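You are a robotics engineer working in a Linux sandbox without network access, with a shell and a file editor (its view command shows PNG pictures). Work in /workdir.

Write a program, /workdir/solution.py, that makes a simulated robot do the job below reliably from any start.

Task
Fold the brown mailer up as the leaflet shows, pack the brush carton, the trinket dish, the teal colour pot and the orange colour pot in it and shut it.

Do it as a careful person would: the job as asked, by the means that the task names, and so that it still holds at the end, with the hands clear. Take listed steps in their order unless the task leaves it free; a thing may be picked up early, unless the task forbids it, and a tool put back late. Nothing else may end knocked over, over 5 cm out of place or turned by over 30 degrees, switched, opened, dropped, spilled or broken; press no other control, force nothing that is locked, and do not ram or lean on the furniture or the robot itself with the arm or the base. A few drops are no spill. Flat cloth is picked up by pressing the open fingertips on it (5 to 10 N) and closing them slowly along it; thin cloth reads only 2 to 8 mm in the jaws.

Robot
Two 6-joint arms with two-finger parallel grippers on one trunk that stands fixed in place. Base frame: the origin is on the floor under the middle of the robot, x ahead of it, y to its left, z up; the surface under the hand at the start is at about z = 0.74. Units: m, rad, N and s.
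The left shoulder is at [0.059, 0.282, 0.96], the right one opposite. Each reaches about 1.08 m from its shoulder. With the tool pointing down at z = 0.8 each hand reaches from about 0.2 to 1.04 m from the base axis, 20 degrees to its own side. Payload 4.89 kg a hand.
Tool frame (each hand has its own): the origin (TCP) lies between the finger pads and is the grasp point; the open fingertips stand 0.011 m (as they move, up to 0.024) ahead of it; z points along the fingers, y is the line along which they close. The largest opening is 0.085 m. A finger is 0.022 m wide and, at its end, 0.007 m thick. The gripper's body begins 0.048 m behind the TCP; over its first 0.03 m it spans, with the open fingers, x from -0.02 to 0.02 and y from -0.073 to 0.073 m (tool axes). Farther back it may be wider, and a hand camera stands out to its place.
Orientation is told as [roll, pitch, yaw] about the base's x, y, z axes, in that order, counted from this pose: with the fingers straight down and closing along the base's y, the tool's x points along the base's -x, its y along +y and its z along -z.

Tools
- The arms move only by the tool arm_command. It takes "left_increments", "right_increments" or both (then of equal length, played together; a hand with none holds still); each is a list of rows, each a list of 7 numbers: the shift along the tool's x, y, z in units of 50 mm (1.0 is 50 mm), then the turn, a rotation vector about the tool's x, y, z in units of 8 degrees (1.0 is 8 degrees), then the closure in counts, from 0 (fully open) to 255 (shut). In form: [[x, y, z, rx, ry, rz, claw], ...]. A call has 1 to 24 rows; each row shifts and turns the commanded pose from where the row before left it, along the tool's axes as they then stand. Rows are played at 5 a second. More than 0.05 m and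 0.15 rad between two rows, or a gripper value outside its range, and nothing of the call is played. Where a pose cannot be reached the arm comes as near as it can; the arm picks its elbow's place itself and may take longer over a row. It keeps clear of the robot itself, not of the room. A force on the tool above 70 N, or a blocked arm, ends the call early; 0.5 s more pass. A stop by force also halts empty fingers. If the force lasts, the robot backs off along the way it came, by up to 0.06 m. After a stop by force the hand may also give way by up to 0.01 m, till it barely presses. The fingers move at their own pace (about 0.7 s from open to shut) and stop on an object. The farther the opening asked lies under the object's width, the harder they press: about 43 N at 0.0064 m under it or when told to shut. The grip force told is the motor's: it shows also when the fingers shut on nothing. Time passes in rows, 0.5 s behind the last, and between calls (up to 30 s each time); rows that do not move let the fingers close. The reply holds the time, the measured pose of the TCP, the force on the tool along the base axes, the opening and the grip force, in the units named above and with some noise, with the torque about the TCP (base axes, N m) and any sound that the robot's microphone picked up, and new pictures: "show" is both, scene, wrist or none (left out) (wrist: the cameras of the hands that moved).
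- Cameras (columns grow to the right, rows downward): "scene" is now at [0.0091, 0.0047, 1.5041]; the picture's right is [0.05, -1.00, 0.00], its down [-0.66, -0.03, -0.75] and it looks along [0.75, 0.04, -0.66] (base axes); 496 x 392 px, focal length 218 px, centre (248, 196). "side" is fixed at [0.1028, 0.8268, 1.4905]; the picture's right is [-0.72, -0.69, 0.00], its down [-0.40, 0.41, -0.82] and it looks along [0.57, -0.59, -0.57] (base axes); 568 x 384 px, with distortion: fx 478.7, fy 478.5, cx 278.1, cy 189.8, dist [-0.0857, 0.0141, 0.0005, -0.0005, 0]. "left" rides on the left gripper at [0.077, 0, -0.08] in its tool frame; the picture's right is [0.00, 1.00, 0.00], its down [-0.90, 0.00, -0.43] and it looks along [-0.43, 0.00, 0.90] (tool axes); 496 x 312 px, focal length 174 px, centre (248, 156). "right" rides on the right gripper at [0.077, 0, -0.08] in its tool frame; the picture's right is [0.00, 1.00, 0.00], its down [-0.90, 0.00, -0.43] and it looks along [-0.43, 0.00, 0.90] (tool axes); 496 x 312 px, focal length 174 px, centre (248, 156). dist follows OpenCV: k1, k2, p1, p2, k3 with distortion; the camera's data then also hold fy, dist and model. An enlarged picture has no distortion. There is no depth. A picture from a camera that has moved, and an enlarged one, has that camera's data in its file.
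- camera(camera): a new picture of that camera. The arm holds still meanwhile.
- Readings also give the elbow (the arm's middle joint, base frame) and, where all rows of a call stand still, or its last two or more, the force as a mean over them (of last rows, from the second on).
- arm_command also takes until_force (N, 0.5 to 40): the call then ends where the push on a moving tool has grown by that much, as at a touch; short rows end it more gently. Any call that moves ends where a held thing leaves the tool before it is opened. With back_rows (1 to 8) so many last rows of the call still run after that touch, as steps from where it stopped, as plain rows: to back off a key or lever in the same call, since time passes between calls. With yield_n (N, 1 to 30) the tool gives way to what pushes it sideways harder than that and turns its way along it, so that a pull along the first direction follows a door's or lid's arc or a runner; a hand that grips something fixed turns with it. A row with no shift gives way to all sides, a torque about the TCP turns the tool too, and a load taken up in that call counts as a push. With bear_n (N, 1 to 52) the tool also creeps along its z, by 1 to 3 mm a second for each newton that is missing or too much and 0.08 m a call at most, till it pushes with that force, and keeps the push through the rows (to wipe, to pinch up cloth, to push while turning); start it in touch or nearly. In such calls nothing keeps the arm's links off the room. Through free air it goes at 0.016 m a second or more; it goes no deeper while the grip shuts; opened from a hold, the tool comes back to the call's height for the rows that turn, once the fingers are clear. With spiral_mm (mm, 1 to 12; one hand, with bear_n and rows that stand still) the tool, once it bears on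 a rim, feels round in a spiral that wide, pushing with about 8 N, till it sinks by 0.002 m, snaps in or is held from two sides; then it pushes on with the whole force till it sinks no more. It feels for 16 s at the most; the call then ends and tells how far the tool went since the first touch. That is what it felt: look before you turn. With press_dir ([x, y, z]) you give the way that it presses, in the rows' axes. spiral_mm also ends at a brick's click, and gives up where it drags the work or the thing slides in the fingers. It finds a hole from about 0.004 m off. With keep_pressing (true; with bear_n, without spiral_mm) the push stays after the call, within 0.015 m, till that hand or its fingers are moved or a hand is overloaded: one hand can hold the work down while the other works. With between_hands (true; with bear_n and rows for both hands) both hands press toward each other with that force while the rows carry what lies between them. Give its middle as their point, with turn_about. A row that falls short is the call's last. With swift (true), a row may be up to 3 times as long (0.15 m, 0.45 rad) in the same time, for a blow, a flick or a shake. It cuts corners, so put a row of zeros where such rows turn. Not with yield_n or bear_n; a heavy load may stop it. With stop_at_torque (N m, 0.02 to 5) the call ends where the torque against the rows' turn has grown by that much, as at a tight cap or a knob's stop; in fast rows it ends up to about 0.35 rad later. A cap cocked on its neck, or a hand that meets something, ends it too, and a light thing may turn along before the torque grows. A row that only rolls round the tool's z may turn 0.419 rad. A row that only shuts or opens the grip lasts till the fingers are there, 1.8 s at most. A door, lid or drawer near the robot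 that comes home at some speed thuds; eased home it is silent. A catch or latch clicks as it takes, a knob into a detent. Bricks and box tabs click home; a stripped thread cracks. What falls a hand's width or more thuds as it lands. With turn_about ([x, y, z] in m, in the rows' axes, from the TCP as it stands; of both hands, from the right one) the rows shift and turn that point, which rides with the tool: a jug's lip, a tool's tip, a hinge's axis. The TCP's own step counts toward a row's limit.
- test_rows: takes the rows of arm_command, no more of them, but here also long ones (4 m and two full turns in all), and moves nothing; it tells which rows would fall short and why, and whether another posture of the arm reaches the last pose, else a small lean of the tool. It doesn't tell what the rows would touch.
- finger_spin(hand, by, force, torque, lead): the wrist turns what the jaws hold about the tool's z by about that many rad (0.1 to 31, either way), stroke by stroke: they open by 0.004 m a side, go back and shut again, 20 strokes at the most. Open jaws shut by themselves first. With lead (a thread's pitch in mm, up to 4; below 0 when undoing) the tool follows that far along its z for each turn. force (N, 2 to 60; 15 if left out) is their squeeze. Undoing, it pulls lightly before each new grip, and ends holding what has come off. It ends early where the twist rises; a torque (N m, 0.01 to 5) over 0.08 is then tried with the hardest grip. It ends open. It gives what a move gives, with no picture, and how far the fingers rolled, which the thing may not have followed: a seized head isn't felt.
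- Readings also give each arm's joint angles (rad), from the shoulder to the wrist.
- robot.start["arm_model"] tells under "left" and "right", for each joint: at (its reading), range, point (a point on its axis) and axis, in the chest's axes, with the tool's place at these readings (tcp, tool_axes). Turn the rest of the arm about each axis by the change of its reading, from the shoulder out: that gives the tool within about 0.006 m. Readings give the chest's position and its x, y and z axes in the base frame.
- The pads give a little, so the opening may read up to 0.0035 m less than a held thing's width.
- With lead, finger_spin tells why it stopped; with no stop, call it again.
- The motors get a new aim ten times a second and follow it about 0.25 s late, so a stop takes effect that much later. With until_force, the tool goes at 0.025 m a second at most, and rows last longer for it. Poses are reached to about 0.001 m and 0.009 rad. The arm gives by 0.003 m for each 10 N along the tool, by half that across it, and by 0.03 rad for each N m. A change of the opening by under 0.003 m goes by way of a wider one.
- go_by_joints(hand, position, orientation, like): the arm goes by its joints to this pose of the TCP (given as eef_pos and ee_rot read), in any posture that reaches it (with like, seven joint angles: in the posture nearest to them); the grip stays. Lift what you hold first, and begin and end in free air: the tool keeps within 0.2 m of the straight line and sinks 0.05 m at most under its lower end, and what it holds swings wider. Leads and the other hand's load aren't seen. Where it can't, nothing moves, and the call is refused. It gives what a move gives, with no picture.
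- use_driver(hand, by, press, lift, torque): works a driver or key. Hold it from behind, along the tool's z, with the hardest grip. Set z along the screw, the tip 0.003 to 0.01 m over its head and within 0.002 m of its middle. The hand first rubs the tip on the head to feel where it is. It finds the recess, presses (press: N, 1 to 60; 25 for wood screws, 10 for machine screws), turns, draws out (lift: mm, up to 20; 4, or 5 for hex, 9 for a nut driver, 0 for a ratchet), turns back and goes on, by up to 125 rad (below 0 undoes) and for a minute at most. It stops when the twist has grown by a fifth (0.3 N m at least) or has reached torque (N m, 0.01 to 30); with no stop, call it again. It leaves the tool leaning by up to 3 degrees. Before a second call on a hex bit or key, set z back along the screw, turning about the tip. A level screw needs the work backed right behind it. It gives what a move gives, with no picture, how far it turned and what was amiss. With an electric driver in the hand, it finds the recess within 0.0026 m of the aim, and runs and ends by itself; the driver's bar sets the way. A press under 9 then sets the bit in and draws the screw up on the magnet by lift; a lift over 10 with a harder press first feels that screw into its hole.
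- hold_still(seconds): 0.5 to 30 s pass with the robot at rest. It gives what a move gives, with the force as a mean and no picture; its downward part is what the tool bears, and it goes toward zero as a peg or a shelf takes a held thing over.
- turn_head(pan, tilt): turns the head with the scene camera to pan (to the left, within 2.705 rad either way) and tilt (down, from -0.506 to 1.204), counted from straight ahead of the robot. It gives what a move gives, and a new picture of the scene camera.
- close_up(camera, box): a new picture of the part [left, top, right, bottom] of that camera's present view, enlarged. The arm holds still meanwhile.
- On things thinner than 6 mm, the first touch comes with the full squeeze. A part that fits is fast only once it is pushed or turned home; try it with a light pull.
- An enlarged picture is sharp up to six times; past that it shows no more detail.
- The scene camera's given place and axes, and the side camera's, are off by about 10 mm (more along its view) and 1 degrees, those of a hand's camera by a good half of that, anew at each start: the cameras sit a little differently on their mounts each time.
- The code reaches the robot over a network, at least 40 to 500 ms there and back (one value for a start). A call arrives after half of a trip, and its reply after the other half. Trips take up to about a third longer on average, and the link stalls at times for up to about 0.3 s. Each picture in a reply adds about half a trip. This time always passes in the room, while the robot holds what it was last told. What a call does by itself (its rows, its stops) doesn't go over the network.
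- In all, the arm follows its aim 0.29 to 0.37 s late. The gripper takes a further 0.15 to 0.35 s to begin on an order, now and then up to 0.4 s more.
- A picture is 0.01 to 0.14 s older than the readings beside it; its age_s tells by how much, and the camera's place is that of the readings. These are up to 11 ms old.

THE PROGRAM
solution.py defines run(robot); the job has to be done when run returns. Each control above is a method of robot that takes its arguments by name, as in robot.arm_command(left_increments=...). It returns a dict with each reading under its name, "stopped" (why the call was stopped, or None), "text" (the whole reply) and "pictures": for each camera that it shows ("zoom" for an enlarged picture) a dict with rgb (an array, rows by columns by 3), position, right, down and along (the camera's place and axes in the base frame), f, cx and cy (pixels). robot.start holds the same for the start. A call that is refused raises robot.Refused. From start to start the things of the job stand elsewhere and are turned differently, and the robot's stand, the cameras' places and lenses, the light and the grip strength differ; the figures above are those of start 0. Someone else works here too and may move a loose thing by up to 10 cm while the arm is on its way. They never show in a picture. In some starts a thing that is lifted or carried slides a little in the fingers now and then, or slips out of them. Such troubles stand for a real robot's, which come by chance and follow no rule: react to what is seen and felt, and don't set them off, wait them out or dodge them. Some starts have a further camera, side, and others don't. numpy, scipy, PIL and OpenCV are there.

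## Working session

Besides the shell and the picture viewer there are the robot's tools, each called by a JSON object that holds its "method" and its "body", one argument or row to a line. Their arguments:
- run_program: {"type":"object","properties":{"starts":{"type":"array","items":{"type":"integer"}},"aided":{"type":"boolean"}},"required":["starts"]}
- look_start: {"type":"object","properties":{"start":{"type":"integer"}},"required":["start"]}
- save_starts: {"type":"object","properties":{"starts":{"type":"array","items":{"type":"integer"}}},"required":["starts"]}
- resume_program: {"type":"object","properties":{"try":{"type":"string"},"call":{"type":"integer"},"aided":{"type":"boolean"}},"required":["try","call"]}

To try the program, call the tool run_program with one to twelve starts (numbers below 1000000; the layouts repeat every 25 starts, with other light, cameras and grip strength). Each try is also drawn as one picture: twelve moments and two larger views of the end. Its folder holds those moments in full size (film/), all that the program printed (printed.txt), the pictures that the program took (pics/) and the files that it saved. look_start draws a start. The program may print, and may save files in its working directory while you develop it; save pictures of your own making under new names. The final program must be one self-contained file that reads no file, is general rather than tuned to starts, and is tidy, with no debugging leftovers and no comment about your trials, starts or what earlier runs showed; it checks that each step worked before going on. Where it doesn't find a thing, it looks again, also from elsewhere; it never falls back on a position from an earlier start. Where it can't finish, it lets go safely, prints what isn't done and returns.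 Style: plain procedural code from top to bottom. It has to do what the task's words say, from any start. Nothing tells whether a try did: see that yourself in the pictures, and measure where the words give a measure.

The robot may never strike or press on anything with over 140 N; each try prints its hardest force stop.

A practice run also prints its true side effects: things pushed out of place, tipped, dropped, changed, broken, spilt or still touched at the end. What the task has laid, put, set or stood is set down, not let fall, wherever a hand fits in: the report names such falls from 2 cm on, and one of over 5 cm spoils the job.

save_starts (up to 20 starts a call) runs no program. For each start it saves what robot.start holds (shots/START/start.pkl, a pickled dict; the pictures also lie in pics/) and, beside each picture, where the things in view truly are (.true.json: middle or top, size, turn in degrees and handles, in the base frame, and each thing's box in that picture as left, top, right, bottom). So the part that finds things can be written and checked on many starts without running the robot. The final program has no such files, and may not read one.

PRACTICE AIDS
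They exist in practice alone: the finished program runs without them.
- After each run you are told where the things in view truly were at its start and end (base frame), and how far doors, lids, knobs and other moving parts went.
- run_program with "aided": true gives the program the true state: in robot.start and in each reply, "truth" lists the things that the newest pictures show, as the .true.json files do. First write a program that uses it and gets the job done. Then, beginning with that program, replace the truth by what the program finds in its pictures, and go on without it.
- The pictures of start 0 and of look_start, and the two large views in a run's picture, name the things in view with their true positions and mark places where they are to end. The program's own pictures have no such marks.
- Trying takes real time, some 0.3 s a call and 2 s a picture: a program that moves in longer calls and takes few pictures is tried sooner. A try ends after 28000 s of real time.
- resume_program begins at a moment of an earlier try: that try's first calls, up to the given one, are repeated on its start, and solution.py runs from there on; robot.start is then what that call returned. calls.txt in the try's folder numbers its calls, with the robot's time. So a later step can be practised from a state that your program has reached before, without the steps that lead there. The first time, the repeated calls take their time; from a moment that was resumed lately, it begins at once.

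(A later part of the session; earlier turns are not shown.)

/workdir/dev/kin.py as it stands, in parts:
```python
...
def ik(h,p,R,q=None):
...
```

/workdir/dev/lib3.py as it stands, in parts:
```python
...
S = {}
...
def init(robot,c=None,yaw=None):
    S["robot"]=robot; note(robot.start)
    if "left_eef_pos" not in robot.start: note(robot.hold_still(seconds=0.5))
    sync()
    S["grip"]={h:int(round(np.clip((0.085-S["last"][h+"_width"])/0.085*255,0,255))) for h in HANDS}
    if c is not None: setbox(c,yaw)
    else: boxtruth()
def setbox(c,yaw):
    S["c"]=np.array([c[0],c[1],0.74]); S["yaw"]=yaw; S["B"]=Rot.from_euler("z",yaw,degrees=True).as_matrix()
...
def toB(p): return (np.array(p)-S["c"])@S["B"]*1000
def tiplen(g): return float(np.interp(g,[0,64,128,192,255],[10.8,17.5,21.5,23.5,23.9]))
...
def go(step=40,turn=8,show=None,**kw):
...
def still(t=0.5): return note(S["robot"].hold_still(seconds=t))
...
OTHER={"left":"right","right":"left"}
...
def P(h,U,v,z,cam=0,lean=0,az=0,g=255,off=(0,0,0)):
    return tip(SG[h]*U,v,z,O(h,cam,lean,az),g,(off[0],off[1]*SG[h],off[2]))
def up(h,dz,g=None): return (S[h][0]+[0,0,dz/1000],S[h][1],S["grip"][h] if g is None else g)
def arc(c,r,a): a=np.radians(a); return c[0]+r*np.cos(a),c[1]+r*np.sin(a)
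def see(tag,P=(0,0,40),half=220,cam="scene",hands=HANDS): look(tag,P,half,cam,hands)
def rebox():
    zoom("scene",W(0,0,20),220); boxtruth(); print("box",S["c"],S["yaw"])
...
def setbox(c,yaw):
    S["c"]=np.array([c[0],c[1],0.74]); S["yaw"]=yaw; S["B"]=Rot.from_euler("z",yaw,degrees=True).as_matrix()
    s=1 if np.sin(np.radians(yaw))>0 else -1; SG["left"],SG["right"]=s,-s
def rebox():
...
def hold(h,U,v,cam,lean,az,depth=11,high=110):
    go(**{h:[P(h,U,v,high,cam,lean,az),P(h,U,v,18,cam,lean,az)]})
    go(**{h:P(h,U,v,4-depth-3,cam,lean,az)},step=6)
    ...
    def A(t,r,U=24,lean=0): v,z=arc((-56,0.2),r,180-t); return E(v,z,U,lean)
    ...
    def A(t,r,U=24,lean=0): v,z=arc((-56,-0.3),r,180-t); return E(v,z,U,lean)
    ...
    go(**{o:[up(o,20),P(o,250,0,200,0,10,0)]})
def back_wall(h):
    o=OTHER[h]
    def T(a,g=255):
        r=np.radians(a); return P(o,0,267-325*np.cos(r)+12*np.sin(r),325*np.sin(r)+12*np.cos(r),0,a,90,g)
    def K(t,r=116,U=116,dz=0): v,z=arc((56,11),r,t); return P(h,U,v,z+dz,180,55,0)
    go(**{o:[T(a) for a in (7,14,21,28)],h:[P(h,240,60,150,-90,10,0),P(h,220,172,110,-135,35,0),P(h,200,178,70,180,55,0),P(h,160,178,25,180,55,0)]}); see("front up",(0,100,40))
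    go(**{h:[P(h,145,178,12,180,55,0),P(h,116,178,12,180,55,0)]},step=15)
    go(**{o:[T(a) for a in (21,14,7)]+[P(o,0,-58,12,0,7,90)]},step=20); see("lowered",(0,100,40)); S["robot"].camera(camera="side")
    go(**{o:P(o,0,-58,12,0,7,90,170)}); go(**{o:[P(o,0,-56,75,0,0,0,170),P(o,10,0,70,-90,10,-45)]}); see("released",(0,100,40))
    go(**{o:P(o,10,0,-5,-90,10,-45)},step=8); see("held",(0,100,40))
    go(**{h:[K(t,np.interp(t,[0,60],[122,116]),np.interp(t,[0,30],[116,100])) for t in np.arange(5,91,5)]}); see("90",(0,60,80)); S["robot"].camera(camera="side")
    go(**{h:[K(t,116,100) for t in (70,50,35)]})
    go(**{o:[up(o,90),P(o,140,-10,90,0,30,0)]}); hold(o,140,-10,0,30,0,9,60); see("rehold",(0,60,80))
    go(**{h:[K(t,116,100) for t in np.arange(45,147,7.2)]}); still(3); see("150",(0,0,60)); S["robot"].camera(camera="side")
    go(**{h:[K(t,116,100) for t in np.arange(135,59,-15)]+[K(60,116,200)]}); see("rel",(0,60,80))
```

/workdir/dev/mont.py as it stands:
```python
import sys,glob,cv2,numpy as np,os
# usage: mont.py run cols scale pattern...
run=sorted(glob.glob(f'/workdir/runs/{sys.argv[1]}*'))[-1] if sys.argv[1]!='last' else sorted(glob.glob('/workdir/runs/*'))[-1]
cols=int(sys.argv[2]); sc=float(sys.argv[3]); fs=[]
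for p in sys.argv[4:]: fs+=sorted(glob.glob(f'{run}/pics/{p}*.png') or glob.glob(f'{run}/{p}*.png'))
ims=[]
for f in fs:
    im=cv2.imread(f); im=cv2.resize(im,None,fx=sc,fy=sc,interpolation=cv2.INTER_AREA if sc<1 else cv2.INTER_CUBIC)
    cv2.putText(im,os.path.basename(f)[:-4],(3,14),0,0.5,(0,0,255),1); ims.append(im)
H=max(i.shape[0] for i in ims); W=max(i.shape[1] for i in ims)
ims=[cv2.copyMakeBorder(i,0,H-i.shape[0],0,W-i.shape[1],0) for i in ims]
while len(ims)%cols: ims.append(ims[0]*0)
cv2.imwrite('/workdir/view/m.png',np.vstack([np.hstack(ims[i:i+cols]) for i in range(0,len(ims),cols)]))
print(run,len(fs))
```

{"method": "resume_program", "body": {
  "try": "013_start0",
  "call": 17,
  "aided": true
}}

```text
start 0: the program ran to its end; ended at 89 s after 33 calls; force stops 0; side effects: kit box right roll is still touched; picture: runs/014_start0/film.png
truly, at the start (base frame, m): brown mailer middle [0.752, 0.048, 0.741], turned -94.0 degrees; brush carton middle [0.725, 0.344, 0.749], turned -128.0 degrees; brown mailer inside top [0.756, 0.048, 0.742], turned -94.0 degrees; trinket dish middle [0.946, 0.316, 0.75], turned -110.0 degrees; colour pot middle [0.817, -0.344, 0.75], turned -179.0 degrees; colour pot middle [0.821, -0.221, 0.75], turned -159.0 degrees; brown mailer left inner wall middle [0.764, 0.224, 0.741], turned to 0.0 degrees (shut 90.0, open 0.0); brown mailer left wall top middle [0.762, 0.195, 0.741], turned to 0.0 degrees (shut 90.0, open 0.0); brown mailer left front ear middle [0.679, 0.167, 0.741], turned to -0.0 degrees (shut 90.0, open 0.0); brown mailer left outer wall middle [0.76, 0.166, 0.741], turned to -0.0 degrees (shut 90.0, open 0.0); brass thumb nut middle [0.83, 0.415, 0.746], turned -90.0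 degrees; brown mailer left back ear middle [0.841, 0.155, 0.741], turned to 0.0 degrees (shut 90.0, open 0.0); letter d block middle [0.68, 0.505, 0.76], turned 94.0 degrees; letter a block middle [0.74, 0.505, 0.76], turned -85.0 degrees; brown mailer right inner wall middle [0.739, -0.128, 0.741], turned to 0.0 degrees (shut 90.0, open 0.0); brown mailer right wall top middle [0.741, -0.099, 0.741], turned to 0.0 degrees (shut 90.0, open 0.0)
truly, at the end (base frame, m): brown mailer middle [0.696, 0.029, 0.741], turned -91.0 degrees; brush carton middle [0.725, 0.344, 0.749], turned -128.0 degrees; brown mailer inside top [0.7, 0.029, 0.742], turned -91.0 degrees; trinket dish middle [0.946, 0.316, 0.75], turned -110.0 degrees; colour pot middle [0.821, -0.221, 0.75], turned -159.0 degrees; brown mailer right wall top middle [0.694, -0.118, 0.741], turned to 0.1 degrees (shut 90.0, open 0.0); brown mailer right inner wall middle [0.693, -0.147, 0.741], turned to 0.2 degrees (shut 90.0, open 0.0); brown mailer right outer wall middle [0.694, -0.089, 0.741], turned to -0.1 degrees (shut 90.0, open 0.0); brown mailer right front ear middle [0.632, -0.083, 0.766], turned to -8.3 degrees (shut 90.0, open 0.0); brown mailer right back ear middle [0.775, -0.085, 0.745], turned to 0.1 degrees (shut 90.0, open 0.0); brown mailer front wall middle [0.637, 0.03, 0.767], turned to 83.8 degrees (shut 90.0, open 0.0); brown mailer left lid wing middle [0.862, 0.126, 0.767], turned to 32.5 degrees (shut 90.0, open 0.0); brown mailer left back ear middle [0.779, 0.141, 0.745], turned to 0.0 degrees (shut 90.0, open 0.0); brown mailer back wall middle [0.779, 0.028, 0.745], turned to 8.6 degrees (shut 90.0, open 0.0); brown mailer left inner wall middle [0.699, 0.205, 0.741], turned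 to -0.0 degrees (shut 90.0, open 0.0); brown mailer right lid wing middle [0.86, -0.076, 0.756], turned to 0.1 degrees (shut 90.0, open 0.0)
truly, parts that move: brown mailer left inner wall turns from 90 (shut) to 0 (open) degrees: 0 at the start, 0 to 0 on the way, -0 at the end; brown mailer left wall top turns from 90 (shut) to 0 (open) degrees: 0 at the start, 0 to 0 on the way, -0 at the end; brown mailer left front ear turns from 90 (shut) to 0 (open) degrees: -0 at the start, -22.9 to -0 on the way, -8.3 at the end; brown mailer left outer wall turns from 90 (shut) to 0 (open) degrees: -0 at the start, -0 to 0.3 on the way, 0.1 at the end; brown mailer left back ear turns from 90 (shut) to 0 (open) degrees: 0 at the start, 0 to 0 on the way, 0 at the end; brown mailer right inner wall turns from 90 (shut) to 0 (open) degrees: 0 at the start, 0 to 0.2 on the way, 0.2 at the end; brown mailer right wall top turns from 90 (shut) to 0 (open) degrees: 0 at the start, 0 to 0.1 on the way, 0.1 at the end; brown mailer back wall turns from 90 (shut) to 0 (open) degrees: -0 at the start, -0 to 8.6 on the way, 8.6 at the end
width 0.0017
moved t41.8 L[-267.7   69.1  199.3] f[-0.1  0.8  0. ] R[ -0.7 -59.2  12. ] f[ 1.3 -0.9  0.2] F=90 Lfe=-8 Rfe=-8 box[-0. -3.  1.] 0 tilt0
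front up t49.7 L[-159.8  177.    24.2] f[ 0.2  0.1 -0.8] R[  0.6 -14.9 163.1] f[-0.2  0.4 -0.7] B=2 F=88 Lfe=-8 Rfe=-8 box[  1.  28. 126.] 0 tilt30
lowered t54.0 L[-116.3  177.3   11.6] f[ 0.1 -0.7 -0.7] R[ -0.4 -58.5  13.3] f[ 0.6  0.3 -0.5] B=2 F=103 Lfe=-8 Lid=2 Lwg=3 Rfe=-8 box[-0. -5.  8.] 0 tilt5
released t59.8 L[-116.1  177.3   11.5] f[-0.4 -0.1 -0.5] R[10.1 -0.6 70.3] f[ 0.1 -0.3 -0.5] B=2 F=84 Lfe=-8 Lid=2 Lwg=3 Rfe=-8 Row=1 box[ 1. -5.  7.] 0 tilt5
held t62.9 L[-116.3  177.    11.6] f[-0.2  0.1 -0.1] R[ 9.8 -0.1  2.9] f[ 1.3 -2.6 14. ] B=8 F=84 Lfe=-8 Lwg=10 Rfe=-8 Row=1 box[ 1. -4.  1.] -1 tilt0
90 t67.6 L[-99.9  55.1 127.3] f[ 0.   0.1 -0.7] R[9.8 0.2 2.9] f[ 2.3 -0.5 14.1] B=8 F=84 Lfe=-8 Rfe=-8 Row=1 box[ 1. -4.  1.] -1 tilt0
rehold t76.9 L[-101.3  149.    77.4] f[ 0.1  0.2 -0.3] R[139.1 -10.2   7. ] f[-0.4 -9.2 32.9] B=9 F=84 Lid=-2 Lwg=32 Rfe=-8 box[ 1. -4.  1.] -1 tilt0
150 t85.5 L[-100.3  -41.2   76. ] f[ 0.1 -0.   0. ] R[139.1 -10.    7. ] f[ 0.4 -8.1 32.2] F=84 Lfe=-8 Rfe=-8 box[ 1. -4.  1.] -1 tilt0
rel t88.7 L[-199.6  113.4  112. ] f[-0.9  0.6  0.1] R[139.1  -9.9   6.9] f[ 2.4 -7.7 32.7] B=9 F=84 Lwg=32 Rfe=-8 box[ 1. -4.  1.] -1 tilt0
box [696.1  28.9] -90.9
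```

```bash
cd /workdir; ls runs/014_start0/pics | grep png; python3 dev/mont.py last 3 0.8 '*_side' 02*_zoom; grep -h "left lid wing" -A12 runs/014_start0/pics/*.true.json | head -0
```

```text
030_scene.png
031_zoom.png
035_zoom.png
039_zoom.png
040_side.png
044_zoom.png
046_zoom.png
049_zoom.png
050_side.png
056_zoom.png
060_zoom.png
061_side.png
064_zoom.png
065_zoom.png
/workdir/runs/014_start0 3grep: runs/014_start0/pics/*.true.json: No such file or directory
```

View /workdir/view/m.png

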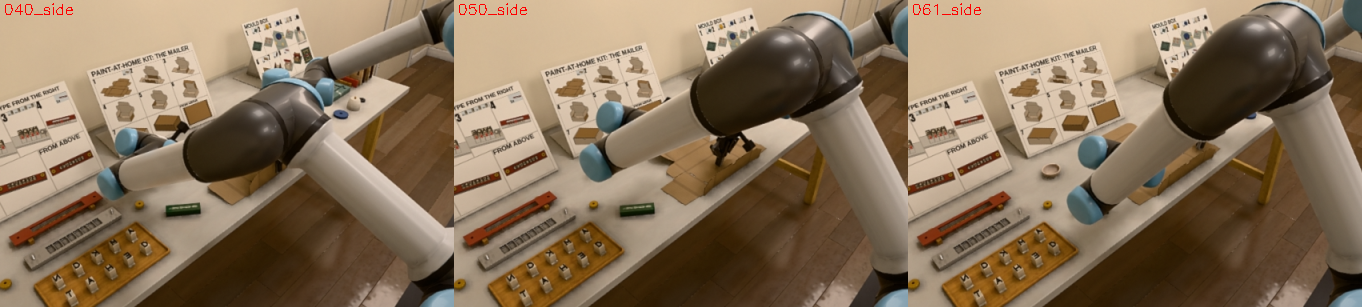

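```bash
cd /workdir; python3 - <<'EOF'
s=open('dev/lib3.py').read()
i=s.index('def back_wall')
s=s[:i]+'''def back_wall(h):
    o=OTHER[h]
    def T(a,g=255):
        r=np.radians(a); return P(o,0,267-325*np.cos(r)+12*np.sin(r),325*np.sin(r)+12*np.cos(r),0,a,90,g)
    def K(t,r=122,U=62,dz=0): v,z=arc((56,12),r,t); return P(h,U,v,z+dz,180,55,0)
    go(**{o:[T(a) for a in (7,14,21,28)],h:[P(h,240,60,150,-90,10,0),P(h,220,172,110,-135,35,0),P(h,200,178,70,180,55,0),P(h,160,178,25,180,55,0)]}); see("front up",(0,100,40))
    go(**{h:[P(h,145,178,12,180,55,0),P(h,62,178,12,180,55,0)]},step=15); see("under",(0,100,40))
    go(**{o:[T(a) for a in (21,14)]+[P(o,0,-56,13,0,10,90)]},step=20); see("lowered",(0,100,40))
    go(**{o:P(o,0,-56,13,0,10,90,170)}); go(**{o:[P(o,0,-50,75,0,0,0,170),P(o,10,0,70,-90,10,-45)]}); see("released",(0,100,40))
    go(**{o:P(o,10,0,-5,-90,10,-45)},step=8); see("held",(0,100,40))
    go(**{h:[K(t) for t in np.arange(5,31,5)]}); see("30",(0,60,80))
    go(**{h:[K(t) for t in np.arange(37.5,91,7.5)]}); see("90",(0,60,80))
    go(**{h:[K(t) for t in (70,50,35)]})
    go(**{o:[up(o,90),P(o,140,-10,90,0,30,0)]}); hold(o,140,-10,0,30,0,7,60); see("rehold",(0,60,80))
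    go(**{h:[K(t) for t in np.arange(45,147,7.2)]}); still(3); see("150",(0,0,60))
    go(**{h:[K(t) for t in np.arange(135,59,-15)]+[K(60,122,200)]}); see("rel",(0,60,80))
'''
open('dev/lib3.py','w').write(s)
EOF
cat dev/lib3.py - > solution.py <<'EOF'
def run(robot):
    init(robot,(0.70,0.03),-90)
    back_wall("left"); rebox()
EOF
cut -c1-60 runs/014_start0/calls.txt | sed -n 17,26p
```

```text
17 32.5 s arm_command
18 36.3 s arm_command
19 39.0 s arm_command
20 40.2 s hold_still
21 41.8 s arm_command
22 42.0 s camera
23 42.2 s close_up
24 47.9 s arm_command
25 49.7 s arm_command
26 49.9 s close_up
```

{"method": "resume_program", "body": {
  "try": "014_start0",
  "call": 21,
  "aided": true
}}

```text
start 0: the program ran to its end; ended at 89 s after 28 calls; force stops 0; side effects: kit box right dust is still touched; kit box right side is still touched; picture: runs/015_start0/film.png
truly, at the start (base frame, m): brown mailer middle [0.752, 0.048, 0.741], turned -94.0 degrees; brush carton middle [0.725, 0.344, 0.749], turned -128.0 degrees; brown mailer inside top [0.756, 0.048, 0.742], turned -94.0 degrees; trinket dish middle [0.946, 0.316, 0.75], turned -110.0 degrees; colour pot middle [0.817, -0.344, 0.75], turned -179.0 degrees; colour pot middle [0.821, -0.221, 0.75], turned -159.0 degrees; brown mailer left inner wall middle [0.764, 0.224, 0.741], turned to 0.0 degrees (shut 90.0, open 0.0); brown mailer left wall top middle [0.762, 0.195, 0.741], turned to 0.0 degrees (shut 90.0, open 0.0); brown mailer left front ear middle [0.679, 0.167, 0.741], turned to -0.0 degrees (shut 90.0, open 0.0); brown mailer left outer wall middle [0.76, 0.166, 0.741], turned to -0.0 degrees (shut 90.0, open 0.0); brass thumb nut middle [0.83, 0.415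, 0.746], turned -90.0 degrees; brown mailer left back ear middle [0.841, 0.155, 0.741], turned to 0.0 degrees (shut 90.0, open 0.0); letter d block middle [0.68, 0.505, 0.76], turned 94.0 degrees; letter a block middle [0.74, 0.505, 0.76], turned -85.0 degrees; brown mailer right inner wall middle [0.739, -0.128, 0.741], turned to 0.0 degrees (shut 90.0, open 0.0); brown mailer right wall top middle [0.741, -0.099, 0.741], turned to 0.0 degrees (shut 90.0, open 0.0)
truly, at the end (base frame, m): brown mailer middle [0.681, 0.002, 0.741], turned -88.0 degrees; brush carton middle [0.725, 0.344, 0.749], turned -128.0 degrees; brown mailer inside top [0.685, 0.002, 0.742], turned -88.0 degrees; trinket dish middle [0.946, 0.316, 0.75], turned -110.0 degrees; brown mailer right outer wall middle [0.686, -0.116, 0.741], turned to -0.1 degrees (shut 90.0, open 0.0); brown mailer right wall top middle [0.687, -0.145, 0.741], turned to 1.1 degrees (shut 90.0, open 0.0); brown mailer right back ear middle [0.741, -0.109, 0.766], turned to 0.1 degrees (shut 90.0, open 0.0); brown mailer right inner wall middle [0.688, -0.174, 0.742], turned to 1.1 degrees (shut 90.0, open 0.0); brown mailer right front ear middle [0.624, -0.113, 0.766], turned to -8.0 degrees (shut 90.0, open 0.0); brown mailer right lid wing middle [0.7, -0.1, 0.836], turned to -5.6 degrees (shut 90.0, open 0.0); brown mailer back wall middle [0.736, 0.004, 0.768], turned to 92.7 degrees (shut 90.0, open 0.0); brown mailer front wall middle [0.623, 0.0, 0.767], turned to 83.6 degrees (shut 90.0, open 0.0); brown mailer lid middle [0.696, 0.002, 0.833], turned to 42.9 degrees (shut 90.0, open 0.0); brown mailer tuck flap middle [0.639, 0.0, 0.888], turned to 0.9 degrees (shut 90.0, open 0.0); brown mailer left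 back ear middle [0.732, 0.117, 0.766], turned to 0.0 degrees (shut 90.0, open 0.0); brown mailer left lid wing middle [0.686, 0.104, 0.83], turned to 19.3 degrees (shut 90.0, open 0.0)
truly, parts that move: brown mailer left inner wall turns from 90 (shut) to 0 (open) degrees: 0 at the start, 0 to 0 on the way, -0 at the end; brown mailer left wall top turns from 90 (shut) to 0 (open) degrees: 0 at the start, 0 to 0 on the way, -0 at the end; brown mailer left front ear turns from 90 (shut) to 0 (open) degrees: -0 at the start, -8.3 to -0 on the way, -8.2 at the end; brown mailer left outer wall turns from 90 (shut) to 0 (open) degrees: -0 at the start, -0.4 to 0.2 on the way, 0 at the end; brown mailer left back ear turns from 90 (shut) to 0 (open) degrees: 0 at the start, 0 to 0 on the way, 0 at the end; brown mailer right inner wall turns from 90 (shut) to 0 (open) degrees: 0 at the start, 0 to 1.1 on the way, 1.1 at the end; brown mailer right wall top turns from 90 (shut) to 0 (open) degrees: 0 at the start, 0 to 1.1 on the way, 1.1 at the end; brown mailer front wall turns from 90 (shut) to 0 (open) degrees: 84 at the start, 75.1 to 111.4 on the way, 83.6 at the end
front up t49.0 L[-161.1  177.4   25. ] f[ 0.4 -0.   0.6] R[ -0.6 -13.4 163.4] f[-0.5 -0.6  0.8] B=2 F=88 Lfe=-8 Rfe=-8 box[  0.  30. 125.] 0 tilt30
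under t51.9 L[-66.2 178.6  12.2] f[-4.6  1.5  0.6] R[  2.1 -13.9 162.2] f[ 5.4 -1.3 -1.5] B=9 F=75 Lfe=-8 Lid=15 Lwg=37 Rfe=-8 Tk=10 box[  9.  21. 115.] -5 tilt43
lowered t54.5 L[-64.4 177.8  11.3] f[-1.6 -0.6 -0.6] R[ -0.5 -56.   14.2] f[-0.2 -0.1 -0.1] B=2 F=111 Lfe=-8 Lid=2 Lwg=30 Rfe=-8 Tk=1 box[-0. -3. 15.] 0 tilt11
released t60.0 L[-64.1 177.8  11.4] f[-0.3  0.3 -0.9] R[ 9.6  0.6 70.2] f[-0.2  0.4 -0.7] B=2 F=84 Lfe=-8 Lid=2 Lwg=20 Rfe=-8 Row=2 Tk=1 box[13. -1. 15.] -3 tilt6
held t63.1 L[-64.2 177.5  11.5] f[-0.2  0.2 -1.2] R[9.4 1.3 2.8] f[ 1.9 -0.8 14.3] B=7 F=84 Lfe=-8 Lid=4 Lwg=39 Rfe=-8 Tk=1 box[14.  1.  1.] -5 tilt0
30 t65.4 L[-64.4 160.8  72.3] f[-0.7  0.7 -1.9] R[9.4 1.4 2.8] f[ 1.4 -0.1 14.4] B=36 F=84 Lfe=-8 Lid=9 Lwg=37 Rfe=-8 Tk=1 box[14.  2.  1.] -5 tilt0
90 t68.1 L[-64.2  56.  133.9] f[-2.7  5.4 -1.6] R[9.1 0.6 3. ] f[ 3.3 -6.6 13.8] B=93 F=84 Lfe=-8 Lid=7 Lwg=24 Tk=1 box[14.  1.  1.] -4 tilt0
rehold t77.0 L[-63.4 154.4  81.5] f[ 0.3 -0.  -0.9] R[139.   -7.7   6.9] f[-0.3 -7.5 26. ] F=84 Lid=25 Lwg=19 Rfe=-8 Riw=1 Rwt=1 Tk=1 box[ 28. -19.   1.] 2 tilt0
150 t84.8 L[-62.8 -45.7  80.8] f[-1.5 -0.2  1. ] R[139.   -7.5   6.9] f[ 0.2 -6.8 25.7] Lfe=-8 Lwg=40 Rfe=-8 Riw=1 Rwg=-12 Rwt=1 box[ 28. -19.   1.] 2 tilt0
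rel t88.7 L[-200.2  117.5  117.7] f[-0.  -0.4 -0.2] R[139.   -7.4   6.9] f[-0.5 -4.4 25.3] B=93 F=84 Lid=43 Rfe=-8 Riw=1 Rwg=-6 Rwt=1 Tk=1 box[ 28. -19.   1.] 2 tilt0
box [681.1   1.9] -87.8
```

```bash
cd /workdir; cat dev/lib3.py - > solution.py <<'EOF'
def run(robot):
    init(robot,(0.70,0.03),-90); o="right"
    for a in (0,10,20,30,40,50):
        go(**{o:P(o,0,-58,80,0,a,-90)},step=20); still(1); see(f"a{a}",(0,50,60),hands=[o])
    still(10); see("10s",(0,50,60),hands=[o])
    go(**{o:[P(o,0,-58,50,0,20,-90),P(o,0,-58,12,0,5,-90)]},step=15); go(**{o:P(o,0,-58,12,0,5,-90,150)}); go(**{o:up(o,100)}); see("rel",(0,50,60),hands=[o])
EOF
```

```text
(no output)
```

{"method": "resume_program", "body": {
  "try": "014_start0",
  "call": 21,
  "aided": true
}}

```text
start 0: the program ran to its end; ended at 78 s after 25 calls; force stops 0; side effects: none; picture: runs/016_start0/film.png
truly, at the start (base frame, m): brown mailer middle [0.752, 0.048, 0.741], turned -94.0 degrees; brush carton middle [0.725, 0.344, 0.749], turned -128.0 degrees; brown mailer inside top [0.756, 0.048, 0.742], turned -94.0 degrees; trinket dish middle [0.946, 0.316, 0.75], turned -110.0 degrees; colour pot middle [0.817, -0.344, 0.75], turned -179.0 degrees; colour pot middle [0.821, -0.221, 0.75], turned -159.0 degrees; brown mailer left inner wall middle [0.764, 0.224, 0.741], turned to 0.0 degrees (shut 90.0, open 0.0); brown mailer left wall top middle [0.762, 0.195, 0.741], turned to 0.0 degrees (shut 90.0, open 0.0); brown mailer left front ear middle [0.679, 0.167, 0.741], turned to -0.0 degrees (shut 90.0, open 0.0); brown mailer left outer wall middle [0.76, 0.166, 0.741], turned to -0.0 degrees (shut 90.0, open 0.0); brass thumb nut middle [0.83, 0.415,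 0.746], turned -90.0 degrees; brown mailer left back ear middle [0.841, 0.155, 0.741], turned to 0.0 degrees (shut 90.0, open 0.0); letter d block middle [0.68, 0.505, 0.76], turned 94.0 degrees; letter a block middle [0.74, 0.505, 0.76], turned -85.0 degrees; brown mailer right inner wall middle [0.739, -0.128, 0.741], turned to 0.0 degrees (shut 90.0, open 0.0); brown mailer right wall top middle [0.741, -0.099, 0.741], turned to 0.0 degrees (shut 90.0, open 0.0)
truly, at the end (base frame, m): brown mailer middle [0.701, 0.03, 0.741], turned -90.0 degrees; brush carton middle [0.725, 0.344, 0.749], turned -128.0 degrees; brown mailer inside top [0.705, 0.03, 0.742], turned -90.0 degrees; trinket dish middle [0.946, 0.316, 0.75], turned -110.0 degrees; colour pot middle [0.817, -0.344, 0.75], turned -179.0 degrees; colour pot middle [0.821, -0.221, 0.75], turned -159.0 degrees; brown mailer front wall middle [0.634, 0.03, 0.765], turned to 66.1 degrees (shut 90.0, open 0.0); brown mailer left front ear middle [0.632, 0.143, 0.763], turned to -8.3 degrees (shut 90.0, open 0.0); brown mailer right front ear middle [0.632, -0.082, 0.763], turned to -8.3 degrees (shut 90.0, open 0.0); brown mailer left outer wall middle [0.701, 0.148, 0.741], turned to 0.0 degrees (shut 90.0, open 0.0); brown mailer right outer wall middle [0.701, -0.088, 0.741], turned to 0.0 degrees (shut 90.0, open 0.0); brown mailer back wall middle [0.784, 0.031, 0.741], turned to -0.0 degrees (shut 90.0, open 0.0); brown mailer left wall top middle [0.701, 0.178, 0.741], turned to -0.0 degrees (shut 90.0, open 0.0); brown mailer right wall top middle [0.701, -0.117, 0.741], turned to -0.0 degrees (shut 90.0, open 0.0); brown mailer left back ear middle [0.783, 0.143, 0.741], turned to 0.4 degrees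 (shut 90.0, open 0.0); brown mailer right back ear middle [0.783, -0.082, 0.741], turned to 0.1 degrees (shut 90.0, open 0.0)
truly, parts that move: brown mailer left inner wall turns from 90 (shut) to 0 (open) degrees: 0 at the start, 0 to 0 on the way, -0 at the end; brown mailer left wall top turns from 90 (shut) to 0 (open) degrees: 0 at the start, 0 to 0 on the way, -0 at the end; brown mailer left front ear turns from 90 (shut) to 0 (open) degrees: -0 at the start, -8.3 to -0 on the way, -8.3 at the end; brown mailer left outer wall turns from 90 (shut) to 0 (open) degrees: -0 at the start, -0 to 0.3 on the way, 0 at the end; brown mailer left back ear turns from 90 (shut) to 0 (open) degrees: 0 at the start, 0 to 0.4 on the way, 0.4 at the end; brown mailer right inner wall turns from 90 (shut) to 0 (open) degrees: 0 at the start, 0 to 0 on the way, -0 at the end; brown mailer right wall top turns from 90 (shut) to 0 (open) degrees: 0 at the start, 0 to 0 on the way, -0 at the end; brown mailer front wall turns from 90 (shut) to 0 (open) degrees: 84 at the start, 27.5 to 90.1 on the way, 66.1 at the end
a0 t45.0 R[  0.  -58.3  80.6] f[ 0.1 -0.1 -0.2] B=1 F=78 Lfe=-8 Rfe=-8 box[-0. -4. 57.] 0 tilt13
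a10 t48.5 R[ -0.3 -58.   80.7] f[ 0.1  0.1 -0.4] B=1 F=67 Lfe=-8 Rfe=-8 box[-0. -2. 58.] 0 tilt13
a20 t51.6 R[ -0.1 -57.6  80.5] f[-0.1  0.2 -0.3] F=57 Lfe=-8 Rfe=-8 box[ 0.  1. 58.] 0 tilt13
a30 t54.8 R[  0.3 -57.4  80.5] f[-0.  -0.2 -0.2] F=47 Lfe=-8 Rfe=-8 box[ 1.  3. 59.] 0 tilt13
a40 t57.9 R[  0.6 -58.2  80.3] f[-0.   0.1 -0.4] F=38 Lfe=-8 Rfe=-8 box[ 1.  3. 60.] 0 tilt13
a50 t61.1 R[  0.3 -58.5  80.3] f[ 0.  -0.1 -0.2] F=31 Lfe=-8 Rfe=-8 box[ 1.  5. 64.] 0 tilt10
10s t72.1 R[  0.3 -58.5  80.3] f[-0.  -0.1 -0.3] F=28 Lfe=-8 Rfe=-8 box[ 1.  4. 61.] 0 tilt13
rel t77.6 R[ -0.5 -58.9 112.7] f[-0.4  0.2  0.4] F=66 Lfe=-8 Rfe=-8
```

```bash
cd /workdir
cat > dev/reach.py <<'EOF'
from kin import *
import sys
R0=np.diag([-1.,1,-1])
def O(cam,lean,az,s=1):
    d=lambda a: np.array([np.sin(np.radians(a)),s*np.cos(np.radians(a)),0])
    x=d(cam); z=np.array([0,0,-1.0]); R=np.stack([x,np.cross(z,x),z],1)
    return Rot.from_rotvec(np.cross([0,0,1.0],d(az))*np.radians(lean)).as_matrix()@R
def lim(cam,lean,az,y,z):
    q=None;best=None;qb=np.zeros(6)
    for k in np.linspace(0,1,10): q,e=ik('left',np.array([0.6,y,z]),O(-90+k*((cam+90+180)%360-180),lean*k,az),q)
    for x in np.arange(0.6,1.2,0.01):
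        q,e=ik('left',np.array([x,y,z]),O(cam,lean,az),q)
        if e<5e-4: best=round(x,2); qb=q
        elif best: break
    return best,np.round(np.degrees(qb))
if __name__=="__main__":
  for cam,lean,az,z in [(0,30,90,0.86),(0,40,90,0.86),(0,50,90,0.86),(180,55,0,0.82),(180,55,0,0.93),(0,30,0,0.76)]:
    print(cam,lean,az,z,[lim(cam,lean,az,y,z)[0] for y in (-0.05,0,0.05,0.1,0.15)])
EOF
cd dev; python3 reach.py
```

```text
0 30 90 0.86 [np.float64(0.7), np.float64(0.73), np.float64(0.75), np.float64(0.77), np.float64(0.79)]
0 40 90 0.86 [np.float64(0.66), np.float64(0.69), np.float64(0.71), np.float64(0.73), np.float64(0.75)]
0 50 90 0.86 [np.float64(0.62), np.float64(0.65), np.float64(0.67), np.float64(0.69), np.float64(0.71)]
180 55 0 0.82 [np.float64(0.94), np.float64(0.95), np.float64(0.97), np.float64(0.97), np.float64(0.98)]
180 55 0 0.93 [np.float64(0.93), np.float64(0.95), np.float64(0.96), np.float64(0.97), np.float64(0.97)]
0 30 0 0.76 [np.float64(0.91), np.float64(0.93), np.float64(0.95), np.float64(0.96), np.float64(0.97)]
```

```bash
cd /workdir; python3 - <<'EOF'
s=open('dev/lib3.py').read()
i=s.index('def back_wall')
s=s[:i]+'''def back_wall(h):
    """h pinches the front wall at U=50"""
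    o=OTHER[h]
    def T(a,g=255):
        v,z=arc((56,0),114,180-a); l=30*a/55; r=np.radians(l)
        return P(h,50,v+12*np.sin(r),z+12*np.cos(r),0,l,90,g)
    def K(t,r=170,U=58): v,z=arc((56,0),r,t); return P(h,U,v,z,180,55,0)
    go(**{o:P(o,60,82,100,0,25,0)}); hold(o,60,82,0,25,0,7,60); see("held",(0,50,40))
    go(**{h:[T(a) for a in np.arange(5,56,5)]}); still(1); see("swung",(0,50,40))
    go(**{h:[T(a) for a in np.arange(50,24,-5)]}); go(**{o:[up(o,30),P(o,150,60,90,0,25,0)]})
    go(**{h:[T(a) for a in np.arange(20,-1,-5)],o:P(o,140,-10,60,0,30,0)}); see("back",(0,50,40))
    hold(o,140,-10,0,30,0,7,40)
    go(**{h:T(0,170)}); go(**{h:[P(h,50,-58,90,0,0,0,170),P(h,200,60,130,-90,10,0),P(h,190,200,110,-135,35,0),K(10,170,170)]}); see("ready",(0,100,40))
    go(**{h:K(10)}); see("under",(0,100,40))
    go(**{h:[K(t) for t in np.arange(20,91,7)]}); see("90",(0,60,80))
    go(**{h:[K(t) for t in np.arange(97,140,7)]+[K(141)]}); still(3); see("150",(0,0,60))
    go(**{h:[K(t) for t in np.arange(130,59,-14)]+[K(60,170,200)]}); see("rel",(0,60,80))
'''
open('dev/lib3.py','w').write(s)
EOF
cat dev/lib3.py - > solution.py <<'EOF'
def run(robot):
    init(robot,(0.753,0.0484),-93.8); h="right"
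    go(right=[P(h,50,-57,100,0,g=150),P(h,50,-57,14,0,g=150)])
    go(right=P(h,50,-57,12,0)); still(0.5); print("width",S["last"]["right_width"])
    setbox((0.70,0.0),-90); go(right=P(h,50,-58,12,0),step=15); see("moved")
    back_wall("right"); rebox()
EOF
```

```text
(no output)
```

{"method": "resume_program", "body": {
  "try": "013_start0",
  "call": 17,
  "aided": true
}}

```text
start 0: the program ran to its end; ended at 88 s after 33 calls; force stops 0; side effects: kit box left roll is still touched; kit box left inner is still touched; picture: runs/017_start0/film.png
truly, at the start (base frame, m): brown mailer middle [0.752, 0.048, 0.741], turned -94.0 degrees; brush carton middle [0.725, 0.344, 0.749], turned -128.0 degrees; brown mailer inside top [0.756, 0.048, 0.742], turned -94.0 degrees; trinket dish middle [0.946, 0.316, 0.75], turned -110.0 degrees; colour pot middle [0.817, -0.344, 0.75], turned -179.0 degrees; colour pot middle [0.821, -0.221, 0.75], turned -159.0 degrees; brown mailer left inner wall middle [0.764, 0.224, 0.741], turned to 0.0 degrees (shut 90.0, open 0.0); brown mailer left wall top middle [0.762, 0.195, 0.741], turned to 0.0 degrees (shut 90.0, open 0.0); brown mailer left front ear middle [0.679, 0.167, 0.741], turned to -0.0 degrees (shut 90.0, open 0.0); brown mailer left outer wall middle [0.76, 0.166, 0.741], turned to -0.0 degrees (shut 90.0, open 0.0); brass thumb nut middle [0.83, 0.415, 0.746], turned -90.0 degrees; brown mailer left back ear middle [0.841, 0.155, 0.741], turned to 0.0 degrees (shut 90.0, open 0.0); letter d block middle [0.68, 0.505, 0.76], turned 94.0 degrees; letter a block middle [0.74, 0.505, 0.76], turned -85.0 degrees; brown mailer right inner wall middle [0.739, -0.128, 0.741], turned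 to 0.0 degrees (shut 90.0, open 0.0); brown mailer right wall top middle [0.741, -0.099, 0.741], turned to 0.0 degrees (shut 90.0, open 0.0)
truly, at the end (base frame, m): brown mailer middle [0.702, 0.003, 0.741], turned -88.0 degrees; brush carton middle [0.725, 0.344, 0.749], turned -128.0 degrees; brown mailer inside top [0.706, 0.003, 0.742], turned -88.0 degrees; trinket dish middle [0.946, 0.316, 0.75], turned -110.0 degrees; colour pot middle [0.817, -0.344, 0.75], turned -179.0 degrees; colour pot middle [0.821, -0.221, 0.75], turned -159.0 degrees; brown mailer left wall top middle [0.697, 0.151, 0.741], turned to -0.7 degrees (shut 90.0, open 0.0); brown mailer left inner wall middle [0.696, 0.179, 0.741], turned to 1.5 degrees (shut 90.0, open 0.0); brown mailer left outer wall middle [0.698, 0.121, 0.741], turned to -0.1 degrees (shut 90.0, open 0.0); brown mailer left front ear middle [0.636, 0.114, 0.766], turned to -8.3 degrees (shut 90.0, open 0.0); brown mailer left back ear middle [0.762, 0.118, 0.765], turned to -1.4 degrees (shut 90.0, open 0.0); brown mailer left lid wing middle [0.776, 0.108, 0.849], turned to 0.9 degrees (shut 90.0, open 0.0); brown mailer right lid wing middle [0.78, -0.096, 0.85], turned to 8.2 degrees (shut 90.0, open 0.0); brown mailer front wall middle [0.643, 0.001, 0.768], turned to 83.9 degrees (shut 90.0, open 0.0); brown mailer back wall middle [0.765, 0.005, 0.767], turned to 73.6 degrees (shut 90.0, open 0.0); brown mailer right back ear middle [0.769, -0.107, 0.765], turned to 0.1 degrees (shut 90.0, open 0.0)
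truly, parts that move: brown mailer left inner wall turns from 90 (shut) to 0 (open) degrees: 0 at the start, 0 to 1.5 on the way, 1.5 at the end; brown mailer left wall top turns from 90 (shut) to 0 (open) degrees: 0 at the start, -1.2 to 2.7 on the way, -0.7 at the end; brown mailer left front ear turns from 90 (shut) to 0 (open) degrees: -0 at the start, -8.3 to -0 on the way, -8.3 at the end; brown mailer left outer wall turns from 90 (shut) to 0 (open) degrees: -0 at the start, -0.2 to 1.9 on the way, -0.1 at the end; brown mailer left back ear turns from 90 (shut) to 0 (open) degrees: 0 at the start, -1.4 to 1.2 on the way, -1.4 at the end; brown mailer right inner wall turns from 90 (shut) to 0 (open) degrees: 0 at the start, 0 to 0 on the way, -0 at the end; brown mailer right wall top turns from 90 (shut) to 0 (open) degrees: 0 at the start, 0 to 0 on the way, -0 at the end; brown mailer front wall turns from 90 (shut) to 0 (open) degrees: 84 at the start, 64.1 to 90.3 on the way, 83.9 at the end
width 0.0024
moved t42.0 L[-297.7   69.1  199.3] f[0.5 0.5 0.1] R[ 50.3 -59.3  12.6] f[-0.2  0.   0.3] F=90 Lfe=-8 Rfe=-8 box[ 1. -3.  1.] 0 tilt0
held t47.6 L[-60.6  82.    5.8] f[-0.6 -8.2 23.5] R[ 49.8 -59.3  12.8] f[-2.2  1.9  0. ] F=90 Lwg=1 Rfe=-8 box[-0. -3.  1.] 0 tilt0
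swung t52.5 L[-60.5  82.4   5.7] f[-0.4 -6.5 23.4] R[ 50.5  -4.1 103.9] f[-0.9  0.5 -3. ] B=56 F=64 Lbe=1 Low=1 Lwg=1 Rfe=-8 box[ 1. 22. 47.] 0 tilt56
back t58.4 L[-140.5  -10.9   60.5] f[ 0.3 -0.1 -0.5] R[ 49.5 -59.2  12.8] f[0.4 0.5 1.7] F=90 Lbe=1 Lfe=-8 Low=1 Rfe=-8 box[-0. -3.  1.] 0 tilt0
ready t71.2 L[-140.5  -10.5    6.3] f[-1.4 -6.9 28.7] R[168.9 222.3  29.6] f[ 0.4  0.1 -0.1] B=22 F=84 Lbe=1 Lfe=-8 Liw=1 Lwg=1 Lwt=-1 box[-0. -3.  1.] 0 tilt0
under t73.0 L[-143.9  -11.2    6.3] f[-9.1 -9.7 29.1] R[ 66.8 225.   35.7] f[21.5 14.3  6.7] F=84 Lbe=1 Lfe=-8 Lid=16 Liw=1 Lwt=-1 Rwg=11 box[-4.  1.  1.] 2 tilt0
90 t76.3 L[-143.6  -10.4    6.3] f[-8.3 -8.2 29. ] R[ 57.2  55.  169.7] f[ 0.   0.7 -1.3] Lbe=-1 Lfe=-8 Lid=20 Liw=2 Low=2 Lwg=1 Lwt=3 Rwg=8 box[-4.  1. 14.] 2 tilt6
150 t82.6 L[-143.4  -10.2    6.3] f[-7.4 -8.4 28.9] R[ 57.7 -76.5 107. ] f[-0.1  0.2  0.4] Lbe=-1 Lfe=-8 Lid=18 Liw=2 Lwg=1 Lwt=-1 Rfe=-8 Rwg=8 box[-3.  2.  1.] 2 tilt0
rel t87.6 L[-143.3  -10.1    6.3] f[-6.8 -8.6 28.8] R[199.1 140.5 148.3] f[ 0.5  0.1 -0.9] B=74 F=84 Lbe=-1 Lfe=-8 Liw=2 Lwg=1 Lwt=-1 Rwg=8 box[-3.  2.  1.] 2 tilt0
box [702.    3.1] -88.0
```

```bash
cd /workdir; cat > dev/geo.py <<'EOF'
"""offline clearance model: gripper point cloud against the mailer's panels (box frame, mm)"""
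import numpy as np, cv2
from scipy.spatial.transform import Rotation as Rot
exec(open('/workdir/dev/lib3.py').read())
setbox((0.70,0.0),-90)
def boxpts(x0,x1,y0,y1,z0,z1,d=4):
    g=[np.linspace(a,b,max(2,int(abs(b-a)/d)+1)) for a,b in ((x0,x1),(y0,y1),(z0,z1))]
    X=np.stack(np.meshgrid(*g,indexing='ij'),-1)
    m=np.ones(X.shape[:3],bool); m[1:-1,1:-1,1:-1]=False; return X[m]
def bar(a,b,r,hx):
    return np.vstack([[[x,p[0]+r*np.cos(t),p[1]+r*np.sin(t)] for x in np.linspace(-hx,hx,5) for t in np.arange(8)*np.pi/4] for p in np.linspace(a,b,14)])
def cyl(r,z0,z1): return np.array([[r*np.cos(t),r*np.sin(t),z] for z in np.arange(z0,z1,8) for t in np.arange(28)*np.pi/14])
_c={}
def cloud(g):
    if g in _c: return _c[g]
    w=max(0,85*(1-g/228))/2; tipz=tiplen(g); parts={}
    ph=np.arcsin(np.clip((w-4.7)/57.15,-1,1)); drv=np.radians(46)*(1-w/42.5)
    pad=[];link=[]
    for s in (1,-1):
        pad.append(boxpts(-11,11,s*w,s*(w+7),tipz-25,tipz,3))
        j=(w+8,tipz-45); k=(w+25,tipz-42); d=(30.6+32*np.cos(drv-0.19),-83.5+32*np.sin(drv-0.19))
        f=lambda p:np.array([s*p[0],p[1]])
        link+=[bar(f((w+5,tipz-26)),f(k),4.5,12),bar(f(k),f(d),5,13.5),bar(f(d),f((30.6,-83.5)),6,12),bar(f(j),f((13.2,-77.5)),5.5,19.5)]
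    parts={"pad":np.vstack(pad),"link":np.vstack(link),"palm":boxpts(-20,20,-36,36,-78,-48,6),"body":cyl(37.5,-150,-78),"wrist":cyl(46,-290,-150),"cam":boxpts(38,97,-22,22,-112,-72,6)}
    _c[g]=parts; return parts
def arcpts(c,r,a0,a1): return [(c[0]+r*np.cos(a),c[1]+r*np.sin(a)) for a in np.radians(np.linspace(a0,a1,6))]
def panels(A):
    """A: angles by short name; returns name -> (outline, R, t)"""
    def hinge(par,p,ax,a):
        R,t=par; Q=Rot.from_rotvec(np.array(ax,float)*np.radians(a)).as_matrix(); p=np.array([*p,1.0]); return R@Q,t+R@(p-Q@p)
    I=(np.eye(3),np.zeros(3)); g=lambda k:A.get(k,A.get(k[1:],0) if len(k)==3 and k[0] in "LR" and k!="Lid" else 0)
    rect=lambda u0,u1,v0,v1:[(u0,v0),(u1,v0),(u1,v1),(u0,v1)]
    F=hinge(I,(0,-56),(-1,0,0),g("F")); B=hinge(I,(0,56),(1,0,0),g("B")); L=hinge(B,(0,110.4),(1,0,0),g("Lid")); T=hinge(L,(0,219.8),(1,0,0),g("Tk"))
    out={"base":(rect(-90.8,90.8,-56,56),*I),"F":(rect(-88.3,88.3,-109.8,-56),*F),"B":(rect(-88.3,88.3,56,110.4),*B),"Lid":(rect(-82.2,82.2,110.4,219.8),*L),
      "Tk":([(-78,219.8),(78,219.8)]+arcpts((60,249),18,0,90)+arcpts((-60,249),18,90,180),*T)}
    ear=np.array([(88.3,57.3),(136,57.3),(140.8,62),(140.8,92.5),(116,106.3),(88.3,108.3)]); wing=np.array(arcpts((82.5,158),46,-90,0)+[(128.5,198.5),(82.5,214.5)])
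    for n,s in (("R",1),("L",-1)):
        m=lambda o,t=1:np.array(o)*[s,t]; ax=(0,-s,0)
        out[n+"fe"]=(m(ear,-1),*hinge(F,(s*88.3,0),ax,g(n+"fe"))); out[n+"be"]=(m(ear),*hinge(B,(s*88.3,0),ax,g(n+"be")))
        out[n+"wg"]=(m(wing),*hinge(L,(s*82.2,0),ax,g(n+"wg")))
        ow=hinge(I,(s*90.8,0),ax,g(n+"ow")); wt=hinge(ow,(s*144.9,0),ax,g(n+"wt")); iw=hinge(wt,(s*149.4,0),ax,g(n+"iw"))
        out[n+"ow"]=(m(rect(90.8,149.4,-56.8,56.8)),*ow); out[n+"iw"]=(m([(149.4,-53.8),(202.5,-50.2),(202.5,50.2),(149.4,53.8)]),*iw)
    return out
def pdist(X,o):
    o=np.array(o,float); a=o[None]; b=np.roll(o,-1,0)[None]; p=X[:,None,:2]; e=b-a
    t=np.clip(((p-a)*e).sum(-1)/np.maximum((e*e).sum(-1),1e-9),0,1); d=np.linalg.norm(p-a-t[...,None]*e,axis=-1).min(1)
    cr=e[...,0]*(p-a)[...,1]-e[...,1]*(p-a)[...,0]; ins=(cr>=-1e-6).all(1)|(cr<=1e-6).all(1)
    return np.hypot(np.where(ins,0,d),X[:,2]-1)-1
def hand(pose):
    p,R,g=pose; return {k:toB(p+X@R.T/1000) for k,X in cloud(g).items()}
def clear(pose,A,lim=8,other=None):
    H=hand(pose); out=[]
    for n,(o,R,t) in panels(A).items():
        ds={k:pdist((X-t)@R,o).min() for k,X in H.items()}
        out+=[f"{n}/{k}:{d:.0f}" for k,d in ds.items() if d<lim]
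    out+=[f"table/{k}:{X[:,2].min():.0f}" for k,X in H.items() if X[:,2].min()<(25 if k!="pad" else 0)]
    if other is not None:
        from scipy.spatial import cKDTree
        d=cKDTree(np.vstack(list(hand(other).values()))).query(np.vstack(list(H.values())))[0].min()
        if d<30: out.append(f"hands:{d:.0f}")
    return " ".join(out)
def draw(poses,A,f='/workdir/view/g.png'):
    im=np.full((520,1500,3),255,np.uint8)
    for i,(a,b) in enumerate(((0,2),(1,2),(0,1))):
        px=lambda X:np.int32(np.stack([250+500*i+X[:,a]*1.1,(420 if b==2 else 300)-X[:,b]*1.1],1))
        for n,(o,R,t) in panels(A).items(): cv2.polylines(im,[px(np.c_[o,np.ones(len(o))]@R.T+t)],True,(0,90,180),1)
        for q in poses:
            for X in hand(q).values():
                for u,v in px(X):
                    if 0<=u<1500 and 0<=v<520: im[v,u]=0
    cv2.imwrite(f,im)
EOF
cat > /tmp/a.py <<'EOF'
exec(open('/workdir/dev/geo.py').read())
h="right"
print("x-face up, as run")
for U in (130,110,90,70,58): print(U,clear(P(h,U,223,30,180,55,0),dict(F=84,B=22)))
print("y-face up")
for cam in (-90,90):
  for U in (130,110,90,66): print(cam,U,clear(P(h,U,218,38,cam,65,0),dict(F=84,B=22)))
  for t,r,l,U in [(22,172,65,66),(50,172,65,66),(90,172,60,66),(105,172,50,62),(120,140,35,55),(135,100,20,45),(147,70,10,40)]:
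    v,z=arc((56,0),r,t); n=np.array([np.sin(np.radians(t)),-np.cos(np.radians(t))]); d=1+11*abs(n[0])+7*abs(n[1])*np.sin(np.radians(l))
    print(cam,t,clear(P(h,U,v+n[0]*d,z+n[1]*d,cam,l,0),dict(F=84,B=t),other=P("left",140,-10,2,0,30,0)))
draw([P(h,58,223,30,180,55,0),P("left",140,-10,2,0,30,0)],dict(F=84,B=22))
EOF
python3 /tmp/a.py
```

```text
x-face up, as run
130 
110 
90 Rwg/link:1
70 Lid/link:6 Rwg/link:-1
58 Lid/link:-1 Tk/link:2 Rwg/link:-1 Rwg/palm:-0
y-face up
-90 130 table/link:19
-90 110 table/link:19
-90 90 table/link:19
-90 66 Lid/pad:6 Lid/link:2 Tk/link:6 Rwg/pad:6 Rwg/link:1 table/link:19
-90 22 Lid/pad:-0 Lid/link:4 Tk/pad:-1 Tk/link:4 Rwg/pad:5 Rwg/link:5
-90 50 Lid/pad:4 Lid/link:6 Tk/pad:-1 Tk/link:4 Rwg/pad:7
-90 90 Lid/pad:1 Tk/pad:-0 Tk/link:3
-90 105 Lid/pad:4 Tk/pad:-0 Tk/link:4
-90 120 Lid/pad:-1 Lid/link:8 Rwg/link:8
-90 135 Lid/pad:-1
-90 147 Lid/pad:-1
90 130 table/link:19
90 110 table/link:19
90 90 table/link:19
90 66 Lid/pad:6 Lid/link:2 Tk/link:6 Rwg/pad:6 Rwg/link:1 table/link:19
90 22 Lid/pad:-0 Lid/link:4 Tk/pad:-1 Tk/link:4 Rwg/pad:5 Rwg/link:5
90 50 Lid/pad:4 Lid/link:6 Tk/pad:-1 Tk/link:4 Rwg/pad:7
90 90 Lid/pad:1 Tk/pad:-0 Tk/link:3
90 105 Lid/pad:4 Tk/pad:-0 Tk/link:4
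90 120 Lid/pad:-1 Lid/link:8 Rwg/link:8
90 135 Lid/pad:-1
90 147 Lid/pad:-1
```

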